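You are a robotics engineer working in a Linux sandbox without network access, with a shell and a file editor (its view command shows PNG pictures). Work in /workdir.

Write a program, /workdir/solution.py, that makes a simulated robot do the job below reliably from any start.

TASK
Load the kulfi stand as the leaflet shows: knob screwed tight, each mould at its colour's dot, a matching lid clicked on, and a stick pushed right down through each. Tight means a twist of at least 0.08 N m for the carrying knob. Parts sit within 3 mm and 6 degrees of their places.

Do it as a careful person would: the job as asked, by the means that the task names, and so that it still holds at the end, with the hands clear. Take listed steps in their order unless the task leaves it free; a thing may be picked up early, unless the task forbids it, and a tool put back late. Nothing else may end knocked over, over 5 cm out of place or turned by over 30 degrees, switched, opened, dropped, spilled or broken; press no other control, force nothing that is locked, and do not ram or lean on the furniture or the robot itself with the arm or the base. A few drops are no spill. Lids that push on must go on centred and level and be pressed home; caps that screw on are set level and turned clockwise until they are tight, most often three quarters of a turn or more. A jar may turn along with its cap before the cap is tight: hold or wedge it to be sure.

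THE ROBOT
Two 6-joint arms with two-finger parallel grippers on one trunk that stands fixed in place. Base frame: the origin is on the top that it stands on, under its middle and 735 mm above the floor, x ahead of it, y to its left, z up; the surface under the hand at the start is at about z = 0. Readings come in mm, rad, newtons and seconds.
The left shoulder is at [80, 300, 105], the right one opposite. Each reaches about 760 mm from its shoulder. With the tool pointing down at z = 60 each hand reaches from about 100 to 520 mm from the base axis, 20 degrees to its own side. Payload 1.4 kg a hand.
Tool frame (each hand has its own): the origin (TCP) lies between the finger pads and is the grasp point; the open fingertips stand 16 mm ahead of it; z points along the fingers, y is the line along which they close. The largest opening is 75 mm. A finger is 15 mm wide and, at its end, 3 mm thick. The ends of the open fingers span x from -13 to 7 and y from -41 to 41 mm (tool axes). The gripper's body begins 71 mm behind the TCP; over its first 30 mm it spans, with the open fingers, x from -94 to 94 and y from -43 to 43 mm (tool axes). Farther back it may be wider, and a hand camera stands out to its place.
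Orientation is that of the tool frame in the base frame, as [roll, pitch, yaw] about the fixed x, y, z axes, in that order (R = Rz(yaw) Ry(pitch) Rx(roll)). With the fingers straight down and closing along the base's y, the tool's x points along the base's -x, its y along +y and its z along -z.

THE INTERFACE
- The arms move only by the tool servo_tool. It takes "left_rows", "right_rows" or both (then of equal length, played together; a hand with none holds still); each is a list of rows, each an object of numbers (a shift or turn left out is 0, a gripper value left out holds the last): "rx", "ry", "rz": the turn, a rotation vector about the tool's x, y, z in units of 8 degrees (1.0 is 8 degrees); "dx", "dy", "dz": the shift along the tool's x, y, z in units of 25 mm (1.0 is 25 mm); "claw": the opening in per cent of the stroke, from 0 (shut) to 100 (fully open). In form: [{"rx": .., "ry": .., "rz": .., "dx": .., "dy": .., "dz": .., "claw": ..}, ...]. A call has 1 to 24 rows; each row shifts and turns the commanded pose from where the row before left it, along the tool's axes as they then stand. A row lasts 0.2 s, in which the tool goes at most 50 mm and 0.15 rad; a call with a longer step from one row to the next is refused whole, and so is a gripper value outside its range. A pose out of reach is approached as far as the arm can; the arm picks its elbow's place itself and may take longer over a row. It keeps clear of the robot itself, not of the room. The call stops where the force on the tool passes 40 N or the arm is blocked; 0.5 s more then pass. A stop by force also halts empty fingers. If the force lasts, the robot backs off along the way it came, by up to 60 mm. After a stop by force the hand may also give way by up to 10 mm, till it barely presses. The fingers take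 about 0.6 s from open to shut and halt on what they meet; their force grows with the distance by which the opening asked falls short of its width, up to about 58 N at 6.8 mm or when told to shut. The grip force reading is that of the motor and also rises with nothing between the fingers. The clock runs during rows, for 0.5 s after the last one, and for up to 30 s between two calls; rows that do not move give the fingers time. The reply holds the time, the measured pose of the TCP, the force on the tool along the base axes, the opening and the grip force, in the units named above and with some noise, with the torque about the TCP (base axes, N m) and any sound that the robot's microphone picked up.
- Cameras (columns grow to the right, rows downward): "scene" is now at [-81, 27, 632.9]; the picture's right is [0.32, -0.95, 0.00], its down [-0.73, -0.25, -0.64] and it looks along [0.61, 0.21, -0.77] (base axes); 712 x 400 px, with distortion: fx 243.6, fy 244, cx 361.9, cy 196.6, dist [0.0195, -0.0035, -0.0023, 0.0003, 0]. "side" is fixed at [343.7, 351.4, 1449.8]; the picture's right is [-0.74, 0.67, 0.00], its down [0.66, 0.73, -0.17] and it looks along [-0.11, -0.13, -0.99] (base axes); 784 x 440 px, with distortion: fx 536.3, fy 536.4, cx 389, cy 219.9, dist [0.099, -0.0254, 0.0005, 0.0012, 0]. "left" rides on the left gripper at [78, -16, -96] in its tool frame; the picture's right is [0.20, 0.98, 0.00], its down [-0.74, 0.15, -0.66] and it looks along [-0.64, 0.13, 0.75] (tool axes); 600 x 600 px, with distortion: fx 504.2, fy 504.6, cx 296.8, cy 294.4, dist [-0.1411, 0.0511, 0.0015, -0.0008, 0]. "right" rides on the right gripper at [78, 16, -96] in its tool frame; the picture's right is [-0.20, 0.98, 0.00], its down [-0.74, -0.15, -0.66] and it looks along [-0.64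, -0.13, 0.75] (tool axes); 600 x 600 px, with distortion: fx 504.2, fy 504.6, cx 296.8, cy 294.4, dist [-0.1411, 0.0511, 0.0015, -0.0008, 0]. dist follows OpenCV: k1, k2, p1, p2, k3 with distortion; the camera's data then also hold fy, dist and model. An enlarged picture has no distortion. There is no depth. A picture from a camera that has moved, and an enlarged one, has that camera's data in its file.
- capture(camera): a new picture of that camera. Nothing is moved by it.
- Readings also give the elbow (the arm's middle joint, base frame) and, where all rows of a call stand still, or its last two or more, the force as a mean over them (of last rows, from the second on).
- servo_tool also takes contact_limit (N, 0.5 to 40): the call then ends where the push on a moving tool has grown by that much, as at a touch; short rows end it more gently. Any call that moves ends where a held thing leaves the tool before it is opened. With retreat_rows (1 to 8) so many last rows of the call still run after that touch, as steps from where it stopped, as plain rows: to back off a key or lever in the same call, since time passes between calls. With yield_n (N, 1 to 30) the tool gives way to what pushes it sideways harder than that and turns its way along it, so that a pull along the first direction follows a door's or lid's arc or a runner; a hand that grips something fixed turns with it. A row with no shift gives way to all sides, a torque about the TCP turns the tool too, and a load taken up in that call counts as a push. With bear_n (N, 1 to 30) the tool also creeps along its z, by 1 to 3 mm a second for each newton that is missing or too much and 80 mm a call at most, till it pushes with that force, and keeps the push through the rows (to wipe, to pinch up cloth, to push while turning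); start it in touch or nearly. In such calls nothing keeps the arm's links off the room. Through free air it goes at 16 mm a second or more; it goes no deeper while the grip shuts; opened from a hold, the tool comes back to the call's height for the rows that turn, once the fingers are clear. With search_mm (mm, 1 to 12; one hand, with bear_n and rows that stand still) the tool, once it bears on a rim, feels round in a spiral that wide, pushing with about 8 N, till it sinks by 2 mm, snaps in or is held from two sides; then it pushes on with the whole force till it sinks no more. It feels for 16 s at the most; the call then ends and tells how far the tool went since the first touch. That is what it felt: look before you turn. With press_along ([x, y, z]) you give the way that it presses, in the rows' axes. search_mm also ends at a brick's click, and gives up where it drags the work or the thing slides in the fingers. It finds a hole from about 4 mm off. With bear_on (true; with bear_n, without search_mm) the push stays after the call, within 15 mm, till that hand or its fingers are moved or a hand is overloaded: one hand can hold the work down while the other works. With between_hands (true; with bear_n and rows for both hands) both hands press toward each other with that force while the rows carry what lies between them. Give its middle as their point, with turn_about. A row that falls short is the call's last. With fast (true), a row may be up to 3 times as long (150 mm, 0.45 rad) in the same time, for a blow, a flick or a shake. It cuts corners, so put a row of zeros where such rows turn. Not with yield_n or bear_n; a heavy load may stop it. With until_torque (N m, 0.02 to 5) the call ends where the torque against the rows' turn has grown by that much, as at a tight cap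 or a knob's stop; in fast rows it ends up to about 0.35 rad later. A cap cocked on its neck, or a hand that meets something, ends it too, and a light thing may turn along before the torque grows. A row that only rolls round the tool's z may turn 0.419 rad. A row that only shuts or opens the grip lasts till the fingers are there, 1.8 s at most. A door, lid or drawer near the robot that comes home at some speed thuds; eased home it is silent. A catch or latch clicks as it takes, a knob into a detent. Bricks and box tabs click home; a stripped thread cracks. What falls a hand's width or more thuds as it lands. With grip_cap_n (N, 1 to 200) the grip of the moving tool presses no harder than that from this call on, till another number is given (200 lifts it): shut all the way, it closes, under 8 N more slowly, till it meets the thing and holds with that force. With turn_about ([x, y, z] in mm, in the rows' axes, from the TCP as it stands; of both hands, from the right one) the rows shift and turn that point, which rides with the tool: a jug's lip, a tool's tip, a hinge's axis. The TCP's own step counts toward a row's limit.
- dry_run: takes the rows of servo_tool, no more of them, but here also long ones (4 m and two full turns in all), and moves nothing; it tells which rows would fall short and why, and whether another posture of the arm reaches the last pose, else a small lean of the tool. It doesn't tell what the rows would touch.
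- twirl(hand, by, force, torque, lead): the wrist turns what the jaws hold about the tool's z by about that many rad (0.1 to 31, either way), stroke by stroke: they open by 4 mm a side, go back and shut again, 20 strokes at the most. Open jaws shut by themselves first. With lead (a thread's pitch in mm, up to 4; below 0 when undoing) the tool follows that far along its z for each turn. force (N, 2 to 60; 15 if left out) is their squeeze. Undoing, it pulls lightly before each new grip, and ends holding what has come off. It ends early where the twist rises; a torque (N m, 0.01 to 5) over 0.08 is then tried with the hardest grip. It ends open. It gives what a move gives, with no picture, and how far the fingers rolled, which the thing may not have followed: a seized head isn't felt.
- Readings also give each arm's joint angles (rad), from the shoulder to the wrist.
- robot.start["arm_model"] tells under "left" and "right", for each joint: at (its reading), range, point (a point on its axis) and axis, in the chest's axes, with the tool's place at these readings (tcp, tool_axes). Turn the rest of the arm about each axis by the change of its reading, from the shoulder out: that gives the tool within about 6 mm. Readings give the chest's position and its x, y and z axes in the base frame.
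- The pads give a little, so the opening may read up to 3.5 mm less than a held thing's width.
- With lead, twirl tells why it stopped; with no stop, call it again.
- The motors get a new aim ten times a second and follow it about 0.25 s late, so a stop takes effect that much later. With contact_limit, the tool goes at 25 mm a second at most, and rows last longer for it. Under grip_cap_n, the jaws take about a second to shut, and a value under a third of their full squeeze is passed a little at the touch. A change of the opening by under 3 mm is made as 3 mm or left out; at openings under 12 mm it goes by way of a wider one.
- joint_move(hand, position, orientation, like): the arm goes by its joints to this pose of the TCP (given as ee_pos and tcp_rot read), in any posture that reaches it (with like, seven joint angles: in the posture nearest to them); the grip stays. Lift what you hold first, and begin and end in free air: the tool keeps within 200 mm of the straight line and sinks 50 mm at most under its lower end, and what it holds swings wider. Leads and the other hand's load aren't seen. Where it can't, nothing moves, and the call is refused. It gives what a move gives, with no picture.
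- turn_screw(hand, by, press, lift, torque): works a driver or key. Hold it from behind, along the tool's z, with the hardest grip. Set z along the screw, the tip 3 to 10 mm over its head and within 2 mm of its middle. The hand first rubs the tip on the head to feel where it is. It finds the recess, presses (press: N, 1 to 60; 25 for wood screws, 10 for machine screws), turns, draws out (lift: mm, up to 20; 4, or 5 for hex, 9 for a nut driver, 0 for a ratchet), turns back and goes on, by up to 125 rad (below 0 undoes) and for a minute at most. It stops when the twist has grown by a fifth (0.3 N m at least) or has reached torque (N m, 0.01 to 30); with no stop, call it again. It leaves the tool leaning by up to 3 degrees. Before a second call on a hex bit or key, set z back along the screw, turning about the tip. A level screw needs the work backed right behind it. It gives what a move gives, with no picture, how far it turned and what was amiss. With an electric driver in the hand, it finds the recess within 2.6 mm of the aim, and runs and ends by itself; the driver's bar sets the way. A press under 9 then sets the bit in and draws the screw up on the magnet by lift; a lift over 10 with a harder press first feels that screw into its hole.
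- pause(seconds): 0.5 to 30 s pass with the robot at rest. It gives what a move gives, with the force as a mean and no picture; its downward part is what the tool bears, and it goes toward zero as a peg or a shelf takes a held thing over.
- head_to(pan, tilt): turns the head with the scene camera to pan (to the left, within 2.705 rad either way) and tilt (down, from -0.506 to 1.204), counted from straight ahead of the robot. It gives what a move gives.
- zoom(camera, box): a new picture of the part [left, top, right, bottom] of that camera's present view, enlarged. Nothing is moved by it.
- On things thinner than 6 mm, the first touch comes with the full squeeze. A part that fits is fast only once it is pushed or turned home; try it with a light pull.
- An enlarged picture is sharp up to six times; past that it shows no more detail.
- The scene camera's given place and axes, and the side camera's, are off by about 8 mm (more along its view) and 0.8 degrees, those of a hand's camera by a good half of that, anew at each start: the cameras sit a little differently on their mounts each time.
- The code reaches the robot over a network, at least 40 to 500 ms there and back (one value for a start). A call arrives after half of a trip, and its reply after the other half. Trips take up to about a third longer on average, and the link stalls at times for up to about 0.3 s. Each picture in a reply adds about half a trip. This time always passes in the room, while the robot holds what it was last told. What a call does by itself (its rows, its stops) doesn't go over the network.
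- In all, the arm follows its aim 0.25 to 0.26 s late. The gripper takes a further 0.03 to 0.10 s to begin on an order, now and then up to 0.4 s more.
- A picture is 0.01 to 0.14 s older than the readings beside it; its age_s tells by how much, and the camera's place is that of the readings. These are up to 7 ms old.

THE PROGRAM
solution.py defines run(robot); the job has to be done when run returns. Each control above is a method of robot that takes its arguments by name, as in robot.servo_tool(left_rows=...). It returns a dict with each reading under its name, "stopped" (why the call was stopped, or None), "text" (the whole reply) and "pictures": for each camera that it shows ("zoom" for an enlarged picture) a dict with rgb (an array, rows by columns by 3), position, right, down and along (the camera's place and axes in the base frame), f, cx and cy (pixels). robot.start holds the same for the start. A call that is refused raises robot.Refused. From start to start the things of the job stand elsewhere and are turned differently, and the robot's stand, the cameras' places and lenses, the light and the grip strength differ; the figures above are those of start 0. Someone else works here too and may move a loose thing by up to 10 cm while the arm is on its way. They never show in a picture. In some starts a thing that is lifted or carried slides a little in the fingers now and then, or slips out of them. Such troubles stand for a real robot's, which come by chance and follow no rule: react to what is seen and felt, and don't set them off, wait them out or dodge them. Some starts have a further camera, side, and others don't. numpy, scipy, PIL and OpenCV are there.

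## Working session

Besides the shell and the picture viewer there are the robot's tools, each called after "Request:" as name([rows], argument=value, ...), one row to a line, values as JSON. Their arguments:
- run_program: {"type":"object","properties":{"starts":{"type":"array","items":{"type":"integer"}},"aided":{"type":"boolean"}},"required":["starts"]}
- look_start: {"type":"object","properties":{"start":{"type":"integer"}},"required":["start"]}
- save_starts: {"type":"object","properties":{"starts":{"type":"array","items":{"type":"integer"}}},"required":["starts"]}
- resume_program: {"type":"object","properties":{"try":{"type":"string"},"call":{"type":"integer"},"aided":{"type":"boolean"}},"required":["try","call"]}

Start 0 reads:
time: 0.0
left_ee_pos: [305.5, 296.7, 127.9]
left_tcp_rot: [-3.135, -0.016, -3.14]
left_ft_force: [0.0, -0.2, -0.1]
left_wrist_torque: [0.01, -0.04, -0.02]
left_opening: 74.9
left_grasp_force: 0.2
left_joint angles: [0.009, 0.079, 0.0, 1.735, 1.344, 1.564, 0.009]
left_elbow: [100.9, 300.1, 368.1]
right_ee_pos: [398.3, -296.2, 123.4]
right_tcp_rot: [3.136, -0.019, 3.14]
right_ft_force: [1.0, 1.0, 0.7]
right_wrist_torque: [0.01, -0.02, 0.02]
right_opening: 74.9
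right_grasp_force: 0.0
right_joint angles: [0.007, 0.452, 0.0, 1.278, 1.431, 1.566, 0.009]
right_elbow: [195.0, -299.0, 341.9]
chest position: [0.1, 0.2, 104.9]
chest axes: [[1.0, 0.0, 0.0], [0.0, 1.0, 0.0], [0.0, 0.0, 1.0]]
head pan, tilt: [0.33, 0.874]
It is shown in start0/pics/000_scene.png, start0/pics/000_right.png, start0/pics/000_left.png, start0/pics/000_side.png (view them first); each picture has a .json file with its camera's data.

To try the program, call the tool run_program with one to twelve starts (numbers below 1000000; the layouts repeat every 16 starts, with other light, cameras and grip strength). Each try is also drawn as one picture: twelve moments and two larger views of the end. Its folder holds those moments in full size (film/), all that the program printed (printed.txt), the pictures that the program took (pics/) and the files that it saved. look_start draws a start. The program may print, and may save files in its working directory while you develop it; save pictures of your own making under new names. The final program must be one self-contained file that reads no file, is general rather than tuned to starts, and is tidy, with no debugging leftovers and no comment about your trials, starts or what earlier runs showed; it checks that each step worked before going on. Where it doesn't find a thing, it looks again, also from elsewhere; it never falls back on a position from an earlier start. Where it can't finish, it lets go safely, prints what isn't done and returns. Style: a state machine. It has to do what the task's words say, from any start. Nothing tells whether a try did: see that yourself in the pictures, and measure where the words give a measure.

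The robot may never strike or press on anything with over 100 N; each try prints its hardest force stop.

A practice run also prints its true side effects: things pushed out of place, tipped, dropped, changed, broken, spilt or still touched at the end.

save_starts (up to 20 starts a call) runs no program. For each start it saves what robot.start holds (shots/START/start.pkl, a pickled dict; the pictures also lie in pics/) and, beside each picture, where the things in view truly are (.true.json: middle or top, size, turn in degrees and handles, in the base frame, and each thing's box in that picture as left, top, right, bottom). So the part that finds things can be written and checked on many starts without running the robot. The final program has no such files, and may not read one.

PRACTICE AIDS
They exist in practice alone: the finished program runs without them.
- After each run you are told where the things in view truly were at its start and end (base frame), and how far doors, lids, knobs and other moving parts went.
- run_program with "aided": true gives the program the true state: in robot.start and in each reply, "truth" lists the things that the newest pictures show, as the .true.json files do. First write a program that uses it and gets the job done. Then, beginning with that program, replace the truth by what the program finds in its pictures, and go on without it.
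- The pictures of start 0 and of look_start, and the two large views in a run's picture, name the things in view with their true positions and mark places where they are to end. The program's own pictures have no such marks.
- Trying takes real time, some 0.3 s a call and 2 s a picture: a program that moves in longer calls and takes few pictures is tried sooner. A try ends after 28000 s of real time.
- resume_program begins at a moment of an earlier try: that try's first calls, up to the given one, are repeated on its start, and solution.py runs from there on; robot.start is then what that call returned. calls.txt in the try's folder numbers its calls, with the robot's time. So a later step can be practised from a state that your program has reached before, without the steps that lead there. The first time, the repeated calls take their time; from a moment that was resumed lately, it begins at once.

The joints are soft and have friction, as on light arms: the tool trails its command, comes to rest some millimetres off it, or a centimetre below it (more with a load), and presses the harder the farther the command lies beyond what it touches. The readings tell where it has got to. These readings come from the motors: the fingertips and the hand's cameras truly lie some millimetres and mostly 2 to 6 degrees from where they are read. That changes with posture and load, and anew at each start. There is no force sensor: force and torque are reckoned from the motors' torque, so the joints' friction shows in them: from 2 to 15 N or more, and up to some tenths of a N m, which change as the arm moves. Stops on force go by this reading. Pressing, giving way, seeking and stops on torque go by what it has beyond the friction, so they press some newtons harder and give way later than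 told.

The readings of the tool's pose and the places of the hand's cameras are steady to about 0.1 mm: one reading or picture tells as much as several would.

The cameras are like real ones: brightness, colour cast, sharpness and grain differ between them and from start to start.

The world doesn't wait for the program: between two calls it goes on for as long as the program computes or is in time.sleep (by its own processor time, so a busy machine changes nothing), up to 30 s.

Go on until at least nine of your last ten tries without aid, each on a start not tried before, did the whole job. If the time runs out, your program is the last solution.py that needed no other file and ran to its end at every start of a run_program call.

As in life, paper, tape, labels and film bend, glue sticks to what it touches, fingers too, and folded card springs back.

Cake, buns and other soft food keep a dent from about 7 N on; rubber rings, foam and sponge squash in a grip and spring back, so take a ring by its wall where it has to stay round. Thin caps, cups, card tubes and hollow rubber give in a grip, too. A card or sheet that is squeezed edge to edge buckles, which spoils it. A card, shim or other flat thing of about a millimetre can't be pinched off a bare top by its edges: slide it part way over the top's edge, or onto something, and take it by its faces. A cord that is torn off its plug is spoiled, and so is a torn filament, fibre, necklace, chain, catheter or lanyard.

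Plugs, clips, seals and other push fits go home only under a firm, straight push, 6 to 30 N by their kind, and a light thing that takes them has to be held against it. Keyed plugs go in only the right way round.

```bash
cd /workdir; ls -laR . | head -50; cat start0/pics/*.json; nproc; free -g; python3 -c "import cv2, scipy, numpy; print(cv2.__version__, scipy.__version__, numpy.__version__)"
```

```text
.:
total 16
drwxr-xr-x  4 agent agent 4096 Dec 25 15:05 .
drwxr-xr-x 22 root  root  4096 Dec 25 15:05 ..
drwxr-xr-x  2 agent agent 4096 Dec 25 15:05 pics
drwxr-xr-x  3 agent agent 4096 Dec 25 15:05 start0

./pics:
total 8
drwxr-xr-x 2 agent agent 4096 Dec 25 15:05 .
drwxr-xr-x 4 agent agent 4096 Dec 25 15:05 ..

./start0:
total 12
drwxr-xr-x 3 agent agent 4096 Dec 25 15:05 .
drwxr-xr-x 4 agent agent 4096 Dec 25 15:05 ..
drwxr-xr-x 2 agent agent 4096 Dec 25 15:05 pics

./start0/pics:
total 2028
drwxr-xr-x 2 agent agent   4096 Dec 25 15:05 .
drwxr-xr-x 3 agent agent   4096 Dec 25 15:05 ..
-rw-r--r-- 1 agent agent    273 Jan  1  1970 000_left.json
-rw-r--r-- 1 agent agent 458948 Jan  1  1970 000_left.png
-rw-r--r-- 1 agent agent    276 Jan  1  1970 000_right.json
-rw-r--r-- 1 agent agent 438376 Jan  1  1970 000_right.png
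-rw-r--r-- 1 agent agent    272 Jan  1  1970 000_scene.json
-rw-r--r-- 1 agent agent 522875 Jan  1  1970 000_scene.png
-rw-r--r-- 1 agent agent    272 Jan  1  1970 000_side.json
-rw-r--r-- 1 agent agent 622106 Jan  1  1970 000_side.png
{"position": [229.3, 281.6, 225.7], "right": [-0.2032, 0.9791, -0.0019], "down": [0.7469, 0.1563, 0.6463], "along": [0.6331, 0.13, -0.7631], "f": 504.2, "cx": 296.8, "cy": 294.4, "fy": 504.6, "dist": [-0.1411, 0.0511, 0.0015, -0.0008, 0], "model": "radial", "age_s": 0.044}{"position": [322.1, -280.1, 221.7], "right": [0.2053, 0.9787, 0.0036], "down": [0.7485, -0.1595, 0.6437], "along": [0.6306, -0.1295, -0.7652], "f": 504.2, "cx": 296.8, "cy": 294.4, "fy": 504.6, "dist": [-0.1411, 0.0511, 0.0015, -0.0008, 0], "model": "radial", "age_s": 0.038}{"position": [-81.0, 27.0, 632.9], "right": [0.3239, -0.9461, 0.0], "down": [-0.7263, -0.2487, -0.6409], "along": [0.6063, 0.2076, -0.7677], "f": 243.6, "cx": 361.9, "cy": 196.6, "fy": 244.0, "dist": [0.0195, -0.0035, -0.0023, 0.0003, 0], "model": "radial", "age_s": 0.03}{"position": [343.7, 351.4, 1449.8], "right": [-0.7447, 0.6674, 0.0], "down": [0.6578, 0.7339, -0.1693], "along": [-0.113, -0.1261, -0.9856], "f": 536.3, "cx": 389.0, "cy": 219.9, "fy": 536.4, "dist": [0.099, -0.0254, 0.0005, 0.0012, 0], "model": "radial", "age_s": 0.044}2
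               total        used        free      shared  buff/cache   available
Mem:               3           0           3           0           0           3
Swap:              0           0           0
4.12.0 1.16.1 2.3.5
```

View /workdir/start0/pics/000_scene.png

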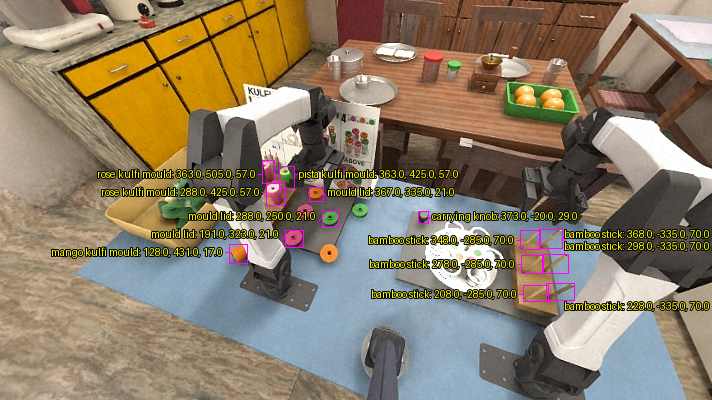

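View /workdir/start0/pics/000_right.png

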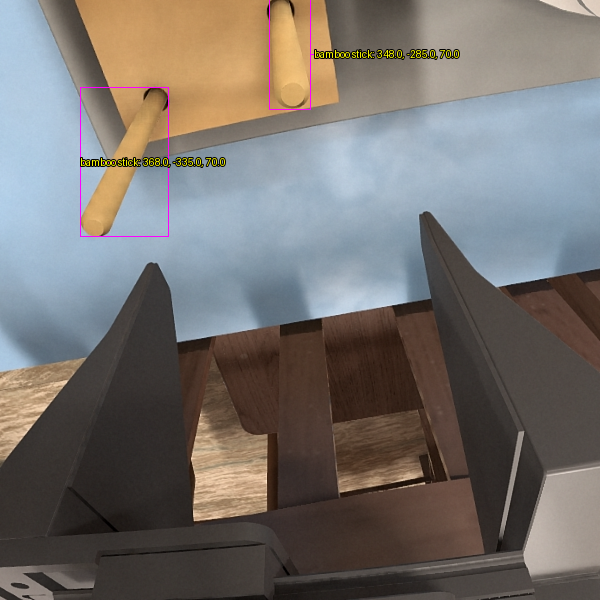

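View /workdir/start0/pics/000_left.png

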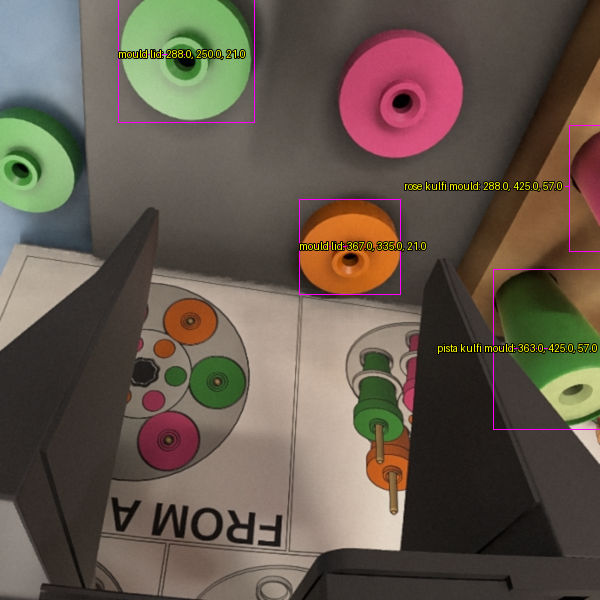

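View /workdir/start0/pics/000_side.png

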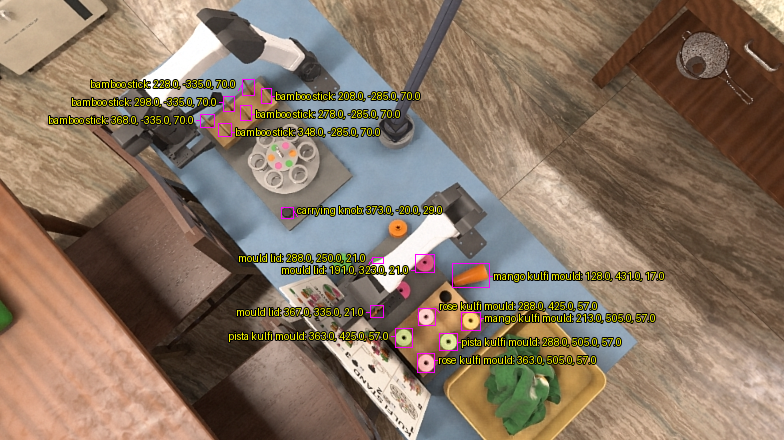

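Request:
save_starts(starts=[0,1,2,3,4,5,6,7,8,9,10,11,12,13,14,15])

```text
shots/0: start.pkl, pics/000_scene.true.json, pics/000_right.true.json, pics/000_left.true.json, pics/000_side.true.json
shots/1: start.pkl, pics/000_scene.true.json, pics/000_right.true.json, pics/000_left.true.json, pics/000_side.true.json
shots/2: start.pkl, pics/000_scene.true.json, pics/000_right.true.json, pics/000_left.true.json, pics/000_side.true.json
shots/3: start.pkl, pics/000_scene.true.json, pics/000_right.true.json, pics/000_left.true.json, pics/000_side.true.json
shots/4: start.pkl, pics/000_scene.true.json, pics/000_right.true.json, pics/000_left.true.json, pics/000_side.true.json
shots/5: start.pkl, pics/000_scene.true.json, pics/000_right.true.json, pics/000_left.true.json, pics/000_side.true.json
shots/6: start.pkl, pics/000_scene.true.json, pics/000_right.true.json, pics/000_left.true.json, pics/000_side.true.json
shots/7: start.pkl, pics/000_scene.true.json, pics/000_right.true.json, pics/000_left.true.json, pics/000_side.true.json
shots/8: start.pkl, pics/000_scene.true.json, pics/000_right.true.json, pics/000_left.true.json, pics/000_side.true.json
shots/9: start.pkl, pics/000_scene.true.json, pics/000_right.true.json, pics/000_left.true.json, pics/000_side.true.json
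shots/10: start.pkl, pics/000_scene.true.json, pics/000_right.true.json, pics/000_left.true.json, pics/000_side.true.json
shots/11: start.pkl, pics/000_scene.true.json, pics/000_right.true.json, pics/000_left.true.json, pics/000_side.true.json
shots/12: start.pkl, pics/000_scene.true.json, pics/000_right.true.json, pics/000_left.true.json, pics/000_side.true.json
shots/13: start.pkl, pics/000_scene.true.json, pics/000_right.true.json, pics/000_left.true.json, pics/000_side.true.json
shots/14: start.pkl, pics/000_scene.true.json, pics/000_right.true.json, pics/000_left.true.json, pics/000_side.true.json
shots/15: start.pkl, pics/000_scene.true.json, pics/000_right.true.json, pics/000_left.true.json, pics/000_side.true.json
```

```bash
cd /workdir; ls shots/0 shots/0/pics; for f in shots/0/pics/*.true.json; do echo $f; cat $f; echo; done; python3 -c "
import pickle
d=pickle.load(open('shots/0/start.pkl','rb'))
for k,v in d.items():
    if k=='pictures':
        for c,p in v.items():
            print(c,{kk:(vv if kk!='rgb' else vv.shape) for kk,vv in p.items()})
    else: print(k,repr(v))
"
```

```text
shots/0:
pics
start.pkl

shots/0/pics:
000_left.json
000_left.png
000_left.true.json
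000_right.json
000_right.png
000_right.true.json
000_scene.json
000_scene.png
000_scene.true.json
000_side.json
000_side.png
000_side.true.json
shots/0/pics/000_left.true.json
{"time_s": 0.0, "things": [{"name": "pista kulfi mould", "centre": [288.0, 505.0, 57.0], "size": [42.0, 40.0, 90.0], "yaw": -90.0, "tilt": 0, "foot_top_z": [12.0, 102.0]}, {"name": "bamboo stick", "centre": [208.0, -285.0, 70.0], "size": [7.0, 7.0, 115.0], "yaw": -90.0, "tilt": 0, "foot_top_z": [12.0, 127.0]}, {"name": "mango kulfi mould", "centre": [128.0, 431.0, 17.0], "size": [42.0, 40.0, 90.0], "yaw": -101.0, "tilt": 83, "foot_top_z": [-16.0, 51.0]}, {"name": "bamboo stick", "centre": [278.0, -285.0, 70.0], "size": [7.0, 7.0, 115.0], "yaw": -90.0, "tilt": 0, "foot_top_z": [12.0, 127.0]}, {"name": "rose kulfi mould", "centre": [363.0, 505.0, 57.0], "size": [42.0, 40.0, 90.0], "yaw": -90.0, "tilt": 0, "foot_top_z": [12.0, 102.0]}, {"name": "bamboo stick", "centre": [348.0, -285.0, 70.0], "size": [7.0, 7.0, 115.0], "yaw": -90.0, "tilt": 0, "foot_top_z": [12.0, 127.0]}, {"name": "pista kulfi mould", "centre": [363.0, 425.0, 57.0], "size": [42.0, 40.0, 90.0], "yaw": -90.0, "tilt": 0, "foot_top_z": [12.0, 102.0], "box": [493, 269, 614, 429]}, {"name": "bamboo stick", "centre": [228.0, -335.0, 70.0], "size": [7.0, 7.0, 115.0], "yaw": -90.0, "tilt": 0, "foot_top_z": [12.0, 127.0]}, {"name": "mango kulfi mould", "centre": [213.0, 505.0, 57.0], "size": [42.0, 40.0, 90.0], "yaw": -90.0, "tilt": 0, "foot_top_z": [12.0, 102.0]}, {"name": "bamboo stick", "centre": [298.0, -335.0, 70.0], "size": [7.0, 7.0, 115.0], "yaw": -90.0, "tilt": 0, "foot_top_z": [12.0, 127.0]}, {"name": "rose kulfi mould", "centre": [288.0, 425.0, 57.0], "size": [42.0, 40.0, 90.0], "yaw": -90.0, "tilt": 0, "foot_top_z": [12.0, 102.0],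 "box": [569, 125, 614, 251]}, {"name": "bamboo stick", "centre": [368.0, -335.0, 70.0], "size": [7.0, 7.0, 115.0], "yaw": -90.0, "tilt": 0, "foot_top_z": [12.0, 127.0]}, {"name": "carrying knob", "centre": [373.0, -20.0, 29.0], "size": [30.0, 30.0, 34.0], "yaw": -90.0, "tilt": 0, "foot_top_z": [12.0, 46.0]}, {"name": "mould lid", "centre": [288.0, 250.0, 21.0], "size": [49.0, 49.0, 18.0], "yaw": -90.0, "tilt": 0, "foot_top_z": [12.0, 30.0], "box": [118, -18, 254, 122]}, {"name": "mould lid", "centre": [367.0, 335.0, 21.0], "size": [49.0, 49.0, 18.0], "yaw": -90.0, "tilt": 0, "foot_top_z": [12.0, 30.0], "box": [299, 199, 400, 294]}, {"name": "mould lid", "centre": [191.0, 323.0, 21.0], "size": [49.0, 49.0, 18.0], "yaw": 2.0, "tilt": 0, "foot_top_z": [12.0, 30.0]}]}
shots/0/pics/000_right.true.json
{"time_s": 0.0, "things": [{"name": "pista kulfi mould", "centre": [288.0, 505.0, 57.0], "size": [42.0, 40.0, 90.0], "yaw": -90.0, "tilt": 0, "foot_top_z": [12.0, 102.0]}, {"name": "bamboo stick", "centre": [208.0, -285.0, 70.0], "size": [7.0, 7.0, 115.0], "yaw": -90.0, "tilt": 0, "foot_top_z": [12.0, 127.0]}, {"name": "mango kulfi mould", "centre": [128.0, 431.0, 17.0], "size": [42.0, 40.0, 90.0], "yaw": -101.0, "tilt": 83, "foot_top_z": [-16.0, 51.0]}, {"name": "bamboo stick", "centre": [278.0, -285.0, 70.0], "size": [7.0, 7.0, 115.0], "yaw": -90.0, "tilt": 0, "foot_top_z": [12.0, 127.0]}, {"name": "rose kulfi mould", "centre": [363.0, 505.0, 57.0], "size": [42.0, 40.0, 90.0], "yaw": -90.0, "tilt": 0, "foot_top_z": [12.0, 102.0]}, {"name": "bamboo stick", "centre": [348.0, -285.0, 70.0], "size": [7.0, 7.0, 115.0], "yaw": -90.0, "tilt": 0, "foot_top_z": [12.0, 127.0], "box": [269, -3, 310, 109]}, {"name": "pista kulfi mould", "centre": [363.0, 425.0, 57.0], "size": [42.0, 40.0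, 90.0], "yaw": -90.0, "tilt": 0, "foot_top_z": [12.0, 102.0]}, {"name": "bamboo stick", "centre": [228.0, -335.0, 70.0], "size": [7.0, 7.0, 115.0], "yaw": -90.0, "tilt": 0, "foot_top_z": [12.0, 127.0]}, {"name": "mango kulfi mould", "centre": [213.0, 505.0, 57.0], "size": [42.0, 40.0, 90.0], "yaw": -90.0, "tilt": 0, "foot_top_z": [12.0, 102.0]}, {"name": "bamboo stick", "centre": [298.0, -335.0, 70.0], "size": [7.0, 7.0, 115.0], "yaw": -90.0, "tilt": 0, "foot_top_z": [12.0, 127.0]}, {"name": "rose kulfi mould", "centre": [288.0, 425.0, 57.0], "size": [42.0, 40.0, 90.0], "yaw": -90.0, "tilt": 0, "foot_top_z": [12.0, 102.0]}, {"name": "bamboo stick", "centre": [368.0, -335.0, 70.0], "size": [7.0, 7.0, 115.0], "yaw": -90.0, "tilt": 0, "foot_top_z": [12.0, 127.0], "box": [80, 87, 168, 236]}, {"name": "carrying knob", "centre": [373.0, -20.0, 29.0], "size": [30.0, 30.0, 34.0], "yaw": -90.0, "tilt": 0, "foot_top_z": [12.0, 46.0]}, {"name": "mould lid", "centre": [288.0, 250.0, 21.0], "size": [49.0, 49.0, 18.0], "yaw": -90.0, "tilt": 0, "foot_top_z": [12.0, 30.0]}, {"name": "mould lid", "centre": [367.0, 335.0, 21.0], "size": [49.0, 49.0, 18.0], "yaw": -90.0, "tilt": 0, "foot_top_z": [12.0, 30.0]}, {"name": "mould lid", "centre": [191.0, 323.0, 21.0], "size": [49.0, 49.0, 18.0], "yaw": 2.0, "tilt": 0, "foot_top_z": [12.0, 30.0]}]}
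shots/0/pics/000_scene.true.json
{"time_s": 0.0, "things": [{"name": "pista kulfi mould", "centre": [288.0, 505.0, 57.0], "size": [42.0, 40.0, 90.0], "yaw": -90.0, "tilt": 0, "foot_top_z": [12.0, 102.0]}, {"name": "bamboo stick", "centre": [208.0, -285.0, 70.0], "size": [7.0, 7.0, 115.0], "yaw": -90.0, "tilt": 0, "foot_top_z": [12.0, 127.0], "box": [523, 285, 548, 301]}, {"name": "mango kulfi mould", "centre": [128.0, 431.0, 17.0], "size": [42.0, 40.0, 90.0], "yaw": -101.0, "tilt": 83, "foot_top_z": [-16.0, 51.0], "box": [229, 244, 247, 263]}, {"name": "bamboo stick", "centre": [278.0, -285.0, 70.0], "size": [7.0, 7.0, 115.0], "yaw": -90.0, "tilt": 0, "foot_top_z": [12.0, 127.0], "box": [521, 255, 543, 273]}, {"name": "rose kulfi mould", "centre": [363.0, 505.0, 57.0], "size": [42.0, 40.0, 90.0], "yaw": -90.0, "tilt": 0, "foot_top_z": [12.0, 102.0], "box": [262, 160, 274, 183]}, {"name": "bamboo stick", "centre": [348.0, -285.0, 70.0], "size": [7.0, 7.0, 115.0], "yaw": -90.0, "tilt": 0, "foot_top_z": [12.0, 127.0], "box": [520, 230, 540, 249]}, {"name": "pista kulfi mould", "centre": [363.0, 425.0, 57.0], "size": [42.0, 40.0, 90.0], "yaw": -90.0, "tilt": 0, "foot_top_z": [12.0, 102.0], "box": [279, 166, 294, 188]}, {"name": "bamboo stick", "centre": [228.0, -335.0, 70.0], "size": [7.0, 7.0, 115.0], "yaw": -90.0, "tilt": 0, "foot_top_z": [12.0, 127.0], "box": [546, 283, 574, 300]}, {"name": "mango kulfi mould", "centre": [213.0, 505.0, 57.0], "size": [42.0, 40.0, 90.0], "yaw": -90.0, "tilt": 0, "foot_top_z": [12.0, 102.0]}, {"name": "bamboo stick", "centre": [298.0, -335.0, 70.0], "size": [7.0, 7.0, 115.0], "yaw": -90.0, "tilt": 0, "foot_top_z": [12.0, 127.0], "box": [542, 254, 568, 273]}, {"name": "rose kulfi mould", "centre": [288.0, 425.0, 57.0], "size": [42.0, 40.0, 90.0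], "yaw": -90.0, "tilt": 0, "foot_top_z": [12.0, 102.0], "box": [266, 183, 284, 205]}, {"name": "bamboo stick", "centre": [368.0, -335.0, 70.0], "size": [7.0, 7.0, 115.0], "yaw": -90.0, "tilt": 0, "foot_top_z": [12.0, 127.0], "box": [539, 229, 562, 248]}, {"name": "carrying knob", "centre": [373.0, -20.0, 29.0], "size": [30.0, 30.0, 34.0], "yaw": -90.0, "tilt": 0, "foot_top_z": [12.0, 46.0], "box": [418, 211, 428, 223]}, {"name": "mould lid", "centre": [288.0, 250.0, 21.0], "size": [49.0, 49.0, 18.0], "yaw": -90.0, "tilt": 0, "foot_top_z": [12.0, 30.0], "box": [322, 211, 338, 227]}, {"name": "mould lid", "centre": [367.0, 335.0, 21.0], "size": [49.0, 49.0, 18.0], "yaw": -90.0, "tilt": 0, "foot_top_z": [12.0, 30.0], "box": [309, 187, 323, 201]}, {"name": "mould lid", "centre": [191.0, 323.0, 21.0], "size": [49.0, 49.0, 18.0], "yaw": 2.0, "tilt": 0, "foot_top_z": [12.0, 30.0], "box": [285, 230, 303, 247]}]}
shots/0/pics/000_side.true.json
{"time_s": 0.0, "things": [{"name": "pista kulfi mould", "centre": [288.0, 505.0, 57.0], "size": [42.0, 40.0, 90.0], "yaw": -90.0, "tilt": 0, "foot_top_z": [12.0, 102.0], "box": [439, 333, 457, 350]}, {"name": "bamboo stick", "centre": [208.0, -285.0, 70.0], "size": [7.0, 7.0, 115.0], "yaw": -90.0, "tilt": 0, "foot_top_z": [12.0, 127.0], "box": [261, 88, 271, 103]}, {"name": "mango kulfi mould", "centre": [128.0, 431.0, 17.0], "size": [42.0, 40.0, 90.0], "yaw": -101.0, "tilt": 83, "foot_top_z": [-16.0, 51.0], "box": [452, 263, 489, 287]}, {"name": "bamboo stick", "centre": [278.0, -285.0, 70.0], "size": [7.0, 7.0, 115.0], "yaw": -90.0, "tilt": 0, "foot_top_z": [12.0, 127.0], "box": [240, 105, 251, 120]}, {"name": "rose kulfi mould", "centre": [363.0, 505.0, 57.0], "size": [42.0, 40.0, 90.0], "yaw": -90.0, "tilt": 0, "foot_top_z": [12.0, 102.0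], "box": [417, 353, 434, 372]}, {"name": "bamboo stick", "centre": [348.0, -285.0, 70.0], "size": [7.0, 7.0, 115.0], "yaw": -90.0, "tilt": 0, "foot_top_z": [12.0, 127.0], "box": [218, 123, 231, 136]}, {"name": "pista kulfi mould", "centre": [363.0, 425.0, 57.0], "size": [42.0, 40.0, 90.0], "yaw": -90.0, "tilt": 0, "foot_top_z": [12.0, 102.0], "box": [395, 328, 412, 347]}, {"name": "bamboo stick", "centre": [228.0, -335.0, 70.0], "size": [7.0, 7.0, 115.0], "yaw": -90.0, "tilt": 0, "foot_top_z": [12.0, 127.0], "box": [242, 79, 254, 95]}, {"name": "mango kulfi mould", "centre": [213.0, 505.0, 57.0], "size": [42.0, 40.0, 90.0], "yaw": -90.0, "tilt": 0, "foot_top_z": [12.0, 102.0], "box": [461, 312, 480, 330]}, {"name": "bamboo stick", "centre": [298.0, -335.0, 70.0], "size": [7.0, 7.0, 115.0], "yaw": -90.0, "tilt": 0, "foot_top_z": [12.0, 127.0], "box": [223, 96, 234, 111]}, {"name": "rose kulfi mould", "centre": [288.0, 425.0, 57.0], "size": [42.0, 40.0, 90.0], "yaw": -90.0, "tilt": 0, "foot_top_z": [12.0, 102.0], "box": [418, 308, 435, 325]}, {"name": "bamboo stick", "centre": [368.0, -335.0, 70.0], "size": [7.0, 7.0, 115.0], "yaw": -90.0, "tilt": 0, "foot_top_z": [12.0, 127.0], "box": [200, 114, 214, 127]}, {"name": "carrying knob", "centre": [373.0, -20.0, 29.0], "size": [30.0, 30.0, 34.0], "yaw": -90.0, "tilt": 0, "foot_top_z": [12.0, 46.0], "box": [281, 207, 293, 218]}, {"name": "mould lid", "centre": [288.0, 250.0, 21.0], "size": [49.0, 49.0, 18.0], "yaw": -90.0, "tilt": 0, "foot_top_z": [12.0, 30.0], "box": [372, 257, 383, 263]}, {"name": "mould lid", "centre": [367.0, 335.0, 21.0], "size": [49.0, 49.0, 18.0], "yaw": -90.0, "tilt": 0, "foot_top_z": [12.0, 30.0], "box": [370, 305, 383, 317]}, {"name": "mould lid", "centre": [191.0, 323.0, 21.0], "size": [49.0, 49.0,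 18.0], "yaw": 2.0, "tilt": 0, "foot_top_z": [12.0, 30.0], "box": [415, 254, 434, 272]}]}
stopped None
text 'time: 0.0\nleft_ee_pos: [305.5, 296.7, 127.9]\nleft_tcp_rot: [-3.135, -0.016, -3.14]\nleft_ft_force: [0.0, -0.2, -0.1]\nleft_wrist_torque: [0.01, -0.04, -0.02]\nleft_opening: 74.9\nleft_grasp_force: 0.2\nleft_joint angles: [0.009, 0.079, 0.0, 1.735, 1.344, 1.564, 0.009]\nleft_elbow: [100.9, 300.1, 368.1]\nright_ee_pos: [398.3, -296.2, 123.4]\nright_tcp_rot: [3.136, -0.019, 3.14]\nright_ft_force: [1.0, 1.0, 0.7]\nright_wrist_torque: [0.01, -0.02, 0.02]\nright_opening: 74.9\nright_grasp_force: 0.0\nright_joint angles: [0.007, 0.452, 0.0, 1.278, 1.431, 1.566, 0.009]\nright_elbow: [195.0, -299.0, 341.9]\nchest position: [0.1, 0.2, 104.9]\nchest axes: [[1.0, 0.0, 0.0], [0.0, 1.0, 0.0], [0.0, 0.0, 1.0]]\nhead pan, tilt: [0.33, 0.874]'
time 0.0
left_ee_pos [305.5, 296.7, 127.9]
left_tcp_rot [-3.135, -0.016, -3.14]
left_ft_force [0.0, -0.2, -0.1]
left_wrist_torque [0.01, -0.04, -0.02]
left_opening 74.9
left_grasp_force 0.2
left_joint angles [0.009, 0.079, 0.0, 1.735, 1.344, 1.564, 0.009]
left_elbow [100.9, 300.1, 368.1]
right_ee_pos [398.3, -296.2, 123.4]
right_tcp_rot [3.136, -0.019, 3.14]
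right_ft_force [1.0, 1.0, 0.7]
right_wrist_torque [0.01, -0.02, 0.02]
right_opening 74.9
right_grasp_force 0.0
right_joint angles [0.007, 0.452, 0.0, 1.278, 1.431, 1.566, 0.009]
right_elbow [195.0, -299.0, 341.9]
chest position [0.1, 0.2, 104.9]
chest axes [[1.0, 0.0, 0.0], [0.0, 1.0, 0.0], [0.0, 0.0, 1.0]]
head pan, tilt [0.33, 0.874]
scene {'position': array([-81. ,  27. , 632.9]), 'right': array([ 0.3239, -0.9461,  0.    ]), 'down': array([-0.7263, -0.2487, -0.6409]), 'along': array([ 0.6063,  0.2076, -0.7677]), 'f': 243.6, 'cx': 361.9, 'cy': 196.6, 'fy': 244.0, 'dist': array([ 0.0195, -0.0035, -0.0023,  0.0003,  0.    ]), 'model': 'radial', 'age_s': 0.03, 'rgb': (400, 712, 3)}
right {'position': array([ 322.1, -280.1,  221.7]), 'right': array([0.2053, 0.9787, 0.0036]), 'down': array([ 0.7485, -0.1595,  0.6437]), 'along': array([ 0.6306, -0.1295, -0.7652]), 'f': 504.2, 'cx': 296.8, 'cy': 294.4, 'fy': 504.6, 'dist': array([-0.1411,  0.0511,  0.0015, -0.0008,  0.    ]), 'model': 'radial', 'age_s': 0.038, 'rgb': (600, 600, 3)}
left {'position': array([229.3, 281.6, 225.7]), 'right': array([-0.2032,  0.9791, -0.0019]), 'down': array([0.7469, 0.1563, 0.6463]), 'along': array([ 0.6331,  0.13  , -0.7631]), 'f': 504.2, 'cx': 296.8, 'cy': 294.4, 'fy': 504.6, 'dist': array([-0.1411,  0.0511,  0.0015, -0.0008,  0.    ]), 'model': 'radial', 'age_s': 0.044, 'rgb': (600, 600, 3)}
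side {'position': array([ 343.7,  351.4, 1449.8]), 'right': array([-0.7447,  0.6674,  0.    ]), 'down': array([ 0.6578,  0.7339, -0.1693]), 'along': array([-0.113 , -0.1261, -0.9856]), 'f': 536.3, 'cx': 389.0, 'cy': 219.9, 'fy': 536.4, 'dist': array([ 0.099 , -0.0254,  0.0005,  0.0012,  0.    ]), 'model': 'radial', 'age_s': 0.044, 'rgb': (440, 784, 3)}
arm_model {'left': {'at': [0.00785, 0.07924, 0.0, 1.73433, 1.34303, 1.56434, 0.00925], 'range': [[-2.58309, 3.01942], [-1.53589, 2.05949], [0.0, 0.0], [0.03491, 3.05433], [-1.53589, 1.53589], [0.03491, 3.10669], [-2.05949, 2.05949]], 'point': [[60.0, 300.0, -40.9], [80.0, 299.8, 0.0], [80.0, 299.8, 0.0], [100.9, 299.7, 263.2], [353.1, 297.7, 262.5], [391.5, 297.4, 188.0], [351.5, 297.5, 153.3]], 'axis': [[0.0, 0.0, -1.0], [0.0079, 1.0, 0.0], [0.0, 0.0, 0.0], [0.0079, 1.0, 0.0], [0.0079, 1.0, 0.0], [0.9999, -0.0079, -0.0151], [0.0151, 0.0063, 0.9999]], 'slides': [False, False, False, False, False, False, False], 'tcp': [305.5, 296.6, 22.9], 'tool_axes': [[-0.9999, -0.0014, 0.0151], [-0.0015, 1.0, -0.0063], [-0.0151, -0.0063, -0.9999]]}, 'right': {'at': [0.00716, 0.45239, 0.0, 1.27706, 1.43047, 1.56504, 0.00873], 'range': [[-2.58309, 3.01942], [-1.53589, 2.05949], [0.0, 0.0], [0.03491, 3.05433], [-1.53589, 1.53589], [0.03491, 3.10669], [-2.05949, 2.05949]], 'point': [[60.0, -300.0, -40.9], [80.0, -299.8, 0.0], [80.0, -299.8, 0.0], [195.4, -299.0, 237.5], [446.8, -297.2, 258.0], [484.9, -297.0, 183.3], [444.8, -297.0, 148.7]], 'axis': [[0.0, 0.0, 1.0], [-0.0071, 1.0, 0.0], [0.0, 0.0, 0.0], [-0.0071, 1.0, 0.0], [-0.0071, 1.0, 0.0], [-0.9998, -0.0071, 0.0183], [-0.0184, 0.0057, -0.9998]], 'slides': [False, False, False, False, False, False, False], 'tcp': [398.4, -296.2, 18.6], 'tool_axes': [[-0.9998, 0.0016, 0.0184], [0.0017,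 1.0, 0.0057], [-0.0184, 0.0057, -0.9998]]}}
```

```bash
cd /workdir; python3 -c "
import json,glob
for s in range(16):
    th={}
    for f in glob.glob(f'shots/{s}/pics/*.true.json'):
        for t in json.load(open(f))['things']:
            th[(t['name'],tuple(t['centre']))]=t
    print('---',s)
    for k in sorted(th):
        t=th[k]; print('  ',t['name'],t['centre'],t['size'],t['yaw'],t['tilt'],t['foot_top_z'],{a:b for a,b in t.items() if a not in ('name','centre','size','yaw','tilt','foot_top_z','box')} or '')
" | head -150
python3 -c "
import cv2,numpy as np
for cam in ['scene','side']:
  for g in range(4):
    ims=[]
    for s in range(g*4,g*4+4):
        im=cv2.imread(f'/workdir/shots/{s}/pics/000_{cam}.png')
        if im is None: im=np.zeros((400,712,3),np.uint8)
        im=cv2.resize(im,(784,440))
        cv2.putText(im,str(s),(10,30),0,1,(255,255,255),2)
        ims.append(im)
    cv2.imwrite(f'/tmp/{cam}_{g}.png',np.vstack([np.hstack(ims[:2]),np.hstack(ims[2:])]))
"
```

```text
--- 0
   bamboo stick [208.0, -285.0, 70.0] [7.0, 7.0, 115.0] -90.0 0 [12.0, 127.0] 
   bamboo stick [228.0, -335.0, 70.0] [7.0, 7.0, 115.0] -90.0 0 [12.0, 127.0] 
   bamboo stick [278.0, -285.0, 70.0] [7.0, 7.0, 115.0] -90.0 0 [12.0, 127.0] 
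   bamboo stick [298.0, -335.0, 70.0] [7.0, 7.0, 115.0] -90.0 0 [12.0, 127.0] 
   bamboo stick [348.0, -285.0, 70.0] [7.0, 7.0, 115.0] -90.0 0 [12.0, 127.0] 
   bamboo stick [368.0, -335.0, 70.0] [7.0, 7.0, 115.0] -90.0 0 [12.0, 127.0] 
   carrying knob [373.0, -20.0, 29.0] [30.0, 30.0, 34.0] -90.0 0 [12.0, 46.0] 
   mango kulfi mould [128.0, 431.0, 17.0] [42.0, 40.0, 90.0] -101.0 83 [-16.0, 51.0] 
   mango kulfi mould [213.0, 505.0, 57.0] [42.0, 40.0, 90.0] -90.0 0 [12.0, 102.0] 
   mould lid [191.0, 323.0, 21.0] [49.0, 49.0, 18.0] 2.0 0 [12.0, 30.0] 
   mould lid [288.0, 250.0, 21.0] [49.0, 49.0, 18.0] -90.0 0 [12.0, 30.0] 
   mould lid [367.0, 335.0, 21.0] [49.0, 49.0, 18.0] -90.0 0 [12.0, 30.0] 
   pista kulfi mould [288.0, 505.0, 57.0] [42.0, 40.0, 90.0] -90.0 0 [12.0, 102.0] 
   pista kulfi mould [363.0, 425.0, 57.0] [42.0, 40.0, 90.0] -90.0 0 [12.0, 102.0] 
   rose kulfi mould [288.0, 425.0, 57.0] [42.0, 40.0, 90.0] -90.0 0 [12.0, 102.0] 
   rose kulfi mould [363.0, 505.0, 57.0] [42.0, 40.0, 90.0] -90.0 0 [12.0, 102.0] 
--- 1
   bamboo stick [208.0, -285.0, 70.0] [7.0, 7.0, 115.0] -90.0 0 [12.0, 127.0] 
   bamboo stick [228.0, -335.0, 70.0] [7.0, 7.0, 115.0] -90.0 0 [12.0, 127.0] 
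   bamboo stick [278.0, -285.0, 70.0] [7.0, 7.0, 115.0] -90.0 0 [12.0, 127.0] 
   bamboo stick [298.0, -335.0, 70.0] [7.0, 7.0, 115.0] -90.0 0 [12.0, 127.0] 
   bamboo stick [348.0, -285.0, 70.0] [7.0, 7.0, 115.0] -90.0 0 [12.0, 127.0] 
   bamboo stick [368.0, -335.0, 70.0] [7.0, 7.0, 115.0] -90.0 0 [12.0, 127.0] 
   carrying knob [373.0, -20.0, 29.0] [30.0, 30.0, 34.0] -90.0 0 [12.0, 46.0] 
   mango kulfi mould [123.0, 486.0, 16.0] [42.0, 40.0, 90.0] -80.0 83 [-8.0, 41.0] 
   mango kulfi mould [213.0, 425.0, 57.0] [42.0, 40.0, 90.0] -90.0 0 [12.0, 102.0] 
   mould lid [194.0, 335.0, 21.0] [49.0, 49.0, 18.0] 22.0 0 [12.0, 30.0] 
   mould lid [296.0, 200.0, 20.0] [49.0, 49.0, 18.0] 51.0 29 [-5.0, 44.0] 
   mould lid [367.0, 335.0, 21.0] [49.0, 49.0, 18.0] -90.0 0 [12.0, 30.0] 
   pista kulfi mould [288.0, 505.0, 57.0] [42.0, 40.0, 90.0] -90.0 0 [12.0, 102.0] 
   pista kulfi mould [363.0, 425.0, 57.0] [42.0, 40.0, 90.0] -90.0 0 [12.0, 102.0] 
   rose kulfi mould [288.0, 425.0, 57.0] [42.0, 40.0, 90.0] -90.0 0 [12.0, 102.0] 
   rose kulfi mould [363.0, 505.0, 57.0] [42.0, 40.0, 90.0] -90.0 0 [12.0, 102.0] 
--- 2
   bamboo stick [208.0, -335.0, 70.0] [7.0, 7.0, 115.0] -90.0 0 [12.0, 127.0] 
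   bamboo stick [228.0, -385.0, 70.0] [7.0, 7.0, 115.0] -90.0 0 [12.0, 127.0] 
   bamboo stick [278.0, -335.0, 70.0] [7.0, 7.0, 115.0] -90.0 0 [12.0, 127.0] 
   bamboo stick [298.0, -385.0, 70.0] [7.0, 7.0, 115.0] -90.0 0 [12.0, 127.0] 
   bamboo stick [348.0, -335.0, 70.0] [7.0, 7.0, 115.0] -90.0 0 [12.0, 127.0] 
   bamboo stick [368.0, -385.0, 70.0] [7.0, 7.0, 115.0] -90.0 0 [12.0, 127.0] 
   carrying knob [373.0, -70.0, 29.0] [30.0, 30.0, 34.0] -90.0 0 [12.0, 46.0] 
   mango kulfi mould [187.0, 441.0, 57.0] [42.0, 40.0, 90.0] -90.0 0 [12.0, 102.0] 
   mango kulfi mould [188.0, 361.0, 57.0] [42.0, 40.0, 90.0] -90.0 0 [12.0, 102.0] 
   mould lid [184.0, 271.0, 21.0] [49.0, 49.0, 18.0] -90.0 0 [12.0, 30.0] 
   mould lid [264.0, 187.0, 21.0] [49.0, 49.0, 18.0] -90.0 0 [12.0, 30.0] 
   mould lid [342.0, 272.0, 21.0] [49.0, 49.0, 18.0] -90.0 0 [12.0, 30.0] 
   pista kulfi mould [262.0, 442.0, 57.0] [42.0, 40.0, 90.0] -90.0 0 [12.0, 102.0] 
   pista kulfi mould [338.0, 362.0, 57.0] [42.0, 40.0, 90.0] -90.0 0 [12.0, 102.0] 
   rose kulfi mould [263.0, 362.0, 57.0] [42.0, 40.0, 90.0] -90.0 0 [12.0, 102.0] 
   rose kulfi mould [337.0, 442.0, 57.0] [42.0, 40.0, 90.0] -90.0 0 [12.0, 102.0] 
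--- 3
   bamboo stick [208.0, -335.0, 70.0] [7.0, 7.0, 115.0] -90.0 0 [12.0, 127.0] 
   bamboo stick [228.0, -385.0, 70.0] [7.0, 7.0, 115.0] -90.0 0 [12.0, 127.0] 
   bamboo stick [278.0, -335.0, 70.0] [7.0, 7.0, 115.0] -90.0 0 [12.0, 127.0] 
   bamboo stick [298.0, -385.0, 70.0] [7.0, 7.0, 115.0] -90.0 0 [12.0, 127.0] 
   bamboo stick [348.0, -335.0, 70.0] [7.0, 7.0, 115.0] -90.0 0 [12.0, 127.0] 
   bamboo stick [368.0, -385.0, 70.0] [7.0, 7.0, 115.0] -90.0 0 [12.0, 127.0] 
   carrying knob [373.0, -70.0, 29.0] [30.0, 30.0, 34.0] -90.0 0 [12.0, 46.0] 
   mango kulfi mould [213.0, 375.0, 57.0] [42.0, 40.0, 90.0] -90.0 0 [12.0, 102.0] 
   mango kulfi mould [213.0, 455.0, 57.0] [42.0, 40.0, 90.0] -90.0 0 [12.0, 102.0] 
   mould lid [186.0, 299.0, 21.0] [49.0, 49.0, 18.0] 162.0 0 [12.0, 30.0] 
   mould lid [297.0, 146.0, 18.0] [49.0, 49.0, 18.0] 88.0 23 [0.0, 36.0] 
   mould lid [367.0, 285.0, 21.0] [49.0, 49.0, 18.0] -90.0 0 [12.0, 30.0] 
   pista kulfi mould [288.0, 455.0, 57.0] [42.0, 40.0, 90.0] -90.0 0 [12.0, 102.0] 
   pista kulfi mould [363.0, 375.0, 57.0] [42.0, 40.0, 90.0] -90.0 0 [12.0, 102.0] 
   rose kulfi mould [288.0, 375.0, 57.0] [42.0, 40.0, 90.0] -90.0 0 [12.0, 102.0] 
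   rose kulfi mould [363.0, 455.0, 57.0] [42.0, 40.0, 90.0] -90.0 0 [12.0, 102.0] 
--- 4
   bamboo stick [208.0, -335.0, 70.0] [7.0, 7.0, 115.0] -90.0 0 [12.0, 127.0] 
   bamboo stick [228.0, -385.0, 70.0] [7.0, 7.0, 115.0] -90.0 0 [12.0, 127.0] 
   bamboo stick [278.0, -335.0, 70.0] [7.0, 7.0, 115.0] -90.0 0 [12.0, 127.0] 
   bamboo stick [298.0, -385.0, 70.0] [7.0, 7.0, 115.0] -90.0 0 [12.0, 127.0] 
   bamboo stick [348.0, -335.0, 70.0] [7.0, 7.0, 115.0] -90.0 0 [12.0, 127.0] 
   carrying knob [373.0, -70.0, 29.0] [30.0, 30.0, 34.0] -90.0 0 [12.0, 46.0] 
   mango kulfi mould [213.0, 375.0, 57.0] [42.0, 40.0, 90.0] -90.0 0 [12.0, 102.0] 
   mango kulfi mould [213.0, 455.0, 57.0] [42.0, 40.0, 90.0] -90.0 0 [12.0, 102.0] 
   mould lid [198.0, 231.0, 21.0] [49.0, 49.0, 18.0] 135.0 0 [12.0, 30.0] 
   mould lid [289.0, 189.0, 21.0] [49.0, 49.0, 18.0] -144.0 0 [12.0, 30.0] 
   mould lid [365.0, 156.0, 21.0] [49.0, 49.0, 18.0] 172.0 0 [12.0, 30.0] 
   mould lid [367.0, 285.0, 21.0] [49.0, 49.0, 18.0] -90.0 0 [12.0, 30.0] 
   pista kulfi mould [288.0, 455.0, 57.0] [42.0, 40.0, 90.0] -90.0 0 [12.0, 102.0] 
   pista kulfi mould [363.0, 375.0, 57.0] [42.0, 40.0, 90.0] -90.0 0 [12.0, 102.0] 
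   rose kulfi mould [288.0, 375.0, 57.0] [42.0, 40.0, 90.0] -90.0 0 [12.0, 102.0] 
   rose kulfi mould [363.0, 455.0, 57.0] [42.0, 40.0, 90.0] -90.0 0 [12.0, 102.0] 
--- 5
   bamboo stick [208.0, -335.0, 70.0] [7.0, 7.0, 115.0] -90.0 0 [12.0, 127.0] 
   bamboo stick [228.0, -385.0, 70.0] [7.0, 7.0, 115.0] -90.0 0 [12.0, 127.0] 
   bamboo stick [278.0, -335.0, 70.0] [7.0, 7.0, 115.0] -90.0 0 [12.0, 127.0] 
   bamboo stick [298.0, -385.0, 70.0] [7.0, 7.0, 115.0] -90.0 0 [12.0, 127.0] 
   bamboo stick [348.0, -335.0, 70.0] [7.0, 7.0, 115.0] -90.0 0 [12.0, 127.0] 
   carrying knob [373.0, -70.0, 29.0] [30.0, 30.0, 34.0] -90.0 0 [12.0, 46.0] 
   mango kulfi mould [182.0, 449.0, 57.0] [42.0, 40.0, 90.0] -88.0 0 [12.0, 102.0] 
   mango kulfi mould [185.0, 369.0, 57.0] [42.0, 40.0, 90.0] -88.0 0 [12.0, 102.0] 
   mould lid [184.0, 279.0, 21.0] [49.0, 49.0, 18.0] -88.0 0 [12.0, 30.0] 
   mould lid [247.0, 144.0, 19.0] [49.0, 49.0, 18.0] -71.0 27 [-3.0, 40.0] 
   mould lid [342.0, 283.0, 21.0] [49.0, 49.0, 18.0] -88.0 0 [12.0, 30.0] 
   mould lid [344.0, 198.0, 21.0] [49.0, 49.0, 18.0] -88.0 0 [12.0, 30.0] 
   pista kulfi mould [257.0, 451.0, 57.0] [42.0, 40.0, 90.0] -88.0 0 [12.0, 102.0] 
   pista kulfi mould [335.0, 373.0, 57.0] [42.0, 40.0, 90.0] -88.0 0 [12.0, 102.0] 
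   rose kulfi mould [260.0, 371.0, 57.0] [42.0, 40.0, 90.0] -88.0 0 [12.0, 102.0] 
   rose kulfi mould [332.0, 453.0, 57.0] [42.0, 40.0, 90.0] -88.0 0 [12.0, 102.0] 
--- 6
   bamboo stick [158.0, -285.0, 70.0] [7.0, 7.0, 115.0] -90.0 0 [12.0, 127.0] 
   bamboo stick [178.0, -335.0, 70.0] [7.0, 7.0, 115.0] -90.0 0 [12.0, 127.0] 
   bamboo stick [228.0, -285.0, 70.0] [7.0, 7.0, 115.0] -90.0 0 [12.0, 127.0] 
   bamboo stick [248.0, -335.0, 70.0] [7.0, 7.0, 115.0] -90.0 0 [12.0, 127.0] 
   bamboo stick [298.0, -285.0, 70.0] [7.0, 7.0, 115.0] -90.0 0 [12.0, 127.0] 
   bamboo stick [318.0, -335.0, 70.0] [7.0, 7.0, 115.0] -90.0 0 [12.0, 127.0] 
   carrying knob [323.0, -20.0, 29.0] [30.0, 30.0, 34.0] -90.0 0 [12.0, 46.0] 
   mango kulfi mould [163.0, 425.0, 57.0] [42.0, 40.0, 90.0] -90.0 0 [12.0, 102.0] 
   mango kulfi mould [163.0, 505.0, 57.0] [42.0, 40.0, 90.0] -90.0 0 [12.0, 102.0] 
   mould lid [159.0, 335.0, 21.0] [49.0, 49.0, 18.0] -90.0 0 [12.0, 30.0] 
   mould lid [272.0, 241.0, 21.0] [49.0, 49.0, 18.0] -179.0 0 [12.0, 30.0] 
   mould lid [317.0, 335.0, 21.0] [49.0, 49.0, 18.0] -90.0 0 [12.0, 30.0] 
   pista kulfi mould [238.0, 505.0, 57.0] [42.0, 40.0, 90.0] -90.0 0 [12.0, 102.0] 
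   pista kulfi mould [313.0, 425.0, 57.0] [42.0, 40.0, 90.0] -90.0 0 [12.0, 102.0] 
   rose kulfi mould [238.0, 425.0, 57.0] [42.0, 40.0, 90.0] -90.0 0 [12.0, 102.0] 
   rose kulfi mould [313.0, 505.0, 57.0] [42.0, 40.0, 90.0] -90.0 0 [12.0, 102.0] 
--- 7
   bamboo stick [208.0, -335.0, 70.0] [7.0, 7.0, 115.0] -90.0 0 [12.0, 127.0] 
   bamboo stick [228.0, -385.0, 70.0] [7.0, 7.0, 115.0] -90.0 0 [12.0, 127.0] 
   bamboo stick [278.0, -335.0, 70.0] [7.0, 7.0, 115.0] -90.0 0 [12.0, 127.0] 
   bamboo stick [298.0, -385.0, 70.0] [7.0, 7.0, 115.0] -90.0 0 [12.0, 127.0] 
   bamboo stick [348.0, -335.0, 70.0] [7.0, 7.0, 115.0] -90.0 0 [12.0, 127.0] 
   carrying knob [373.0, -70.0, 29.0] [30.0, 30.0, 34.0] -90.0 0 [12.0, 46.0] 
   mango kulfi mould [205.0, 375.0, 57.0] [42.0, 40.0, 90.0] -90.0 0 [12.0, 102.0] 
   mango kulfi mould [205.0, 455.0, 57.0] [42.0, 40.0, 90.0] -90.0 0 [12.0, 102.0] 
   mould lid [200.0, 285.0, 21.0] [49.0, 49.0, 18.0] -90.0 0 [12.0, 30.0] 
   mould lid [279.0, 199.0, 21.0] [49.0, 49.0, 18.0] -90.0 0 [12.0, 30.0] 
   mould lid [358.0, 199.0, 21.0] [49.0, 49.0, 18.0] -90.0 0 [12.0, 30.0] 
   mould lid [358.0, 284.0, 21.0] [49.0, 49.0, 18.0] -90.0 0 [12.0, 30.0] 
   pista kulfi mould [280.0, 454.0, 57.0] [42.0, 40.0, 90.0] -90.0 0 [12.0, 102.0] 
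   pista kulfi mould [355.0, 374.0, 57.0] [42.0, 40.0, 90.0] -90.0 0 [12.0, 102.0] 
   rose kulfi mould [280.0, 374.0, 57.0] [42.0, 40.0, 90.0] -90.0 0 [12.0, 102.0] 
   rose kulfi mould [355.0, 454.0, 57.0] [42.0, 40.0, 90.0] -90.0 0 [12.0, 102.0] 
--- 8
   bamboo stick [208.0, -285.0, 70.0] [7.0, 7.0, 115.0] -90.0 0 [12.0, 127.0] 
   bamboo stick [228.0, -335.0, 70.0] [7.0, 7.0, 115.0] -90.0 0 [12.0, 127.0] 
   bamboo stick [278.0, -285.0, 70.0] [7.0, 7.0, 115.0] -90.0 0 [12.0, 127.0] 
   bamboo stick [298.0, -335.0, 70.0] [7.0, 7.0, 115.0] -90.0 0 [12.0, 127.0] 
   bamboo stick [348.0, -285.0, 70.0] [7.0, 7.0, 115.0] -90.0 0 [12.0, 127.0] 
   bamboo stick [368.0, -335.0, 70.0] [7.0, 7.0, 115.0] -90.0 0 [12.0, 127.0] 
   carrying knob [373.0, -20.0, 29.0] [30.0, 30.0, 34.0] -90.0 0 [12.0, 46.0] 
   mango kulfi mould [209.0, 414.0, 57.0] [42.0, 40.0, 90.0] -90.0 0 [12.0, 102.0] 
   mango kulfi mould [209.0, 494.0, 57.0] [42.0, 40.0, 90.0] -90.0 0 [12.0, 102.0] 
   mould lid [163.0, 338.0, 19.0] [49.0, 49.0, 18.0] -71.0 26 [-3.0, 40.0] 
   mould lid [293.0, 211.0, 21.0] [49.0, 49.0, 18.0] 173.0 0 [12.0, 30.0] 
   mould lid [364.0, 326.0, 21.0] [49.0, 49.0, 18.0] -90.0 0 [12.0, 30.0] 
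   pista kulfi mould [284.0, 495.0, 57.0] [42.0, 40.0, 90.0] -90.0 0 [12.0, 102.0] Exception ignored on flushing sys.stdout:
BrokenPipeError: [Errno 32] Broken pipe
```

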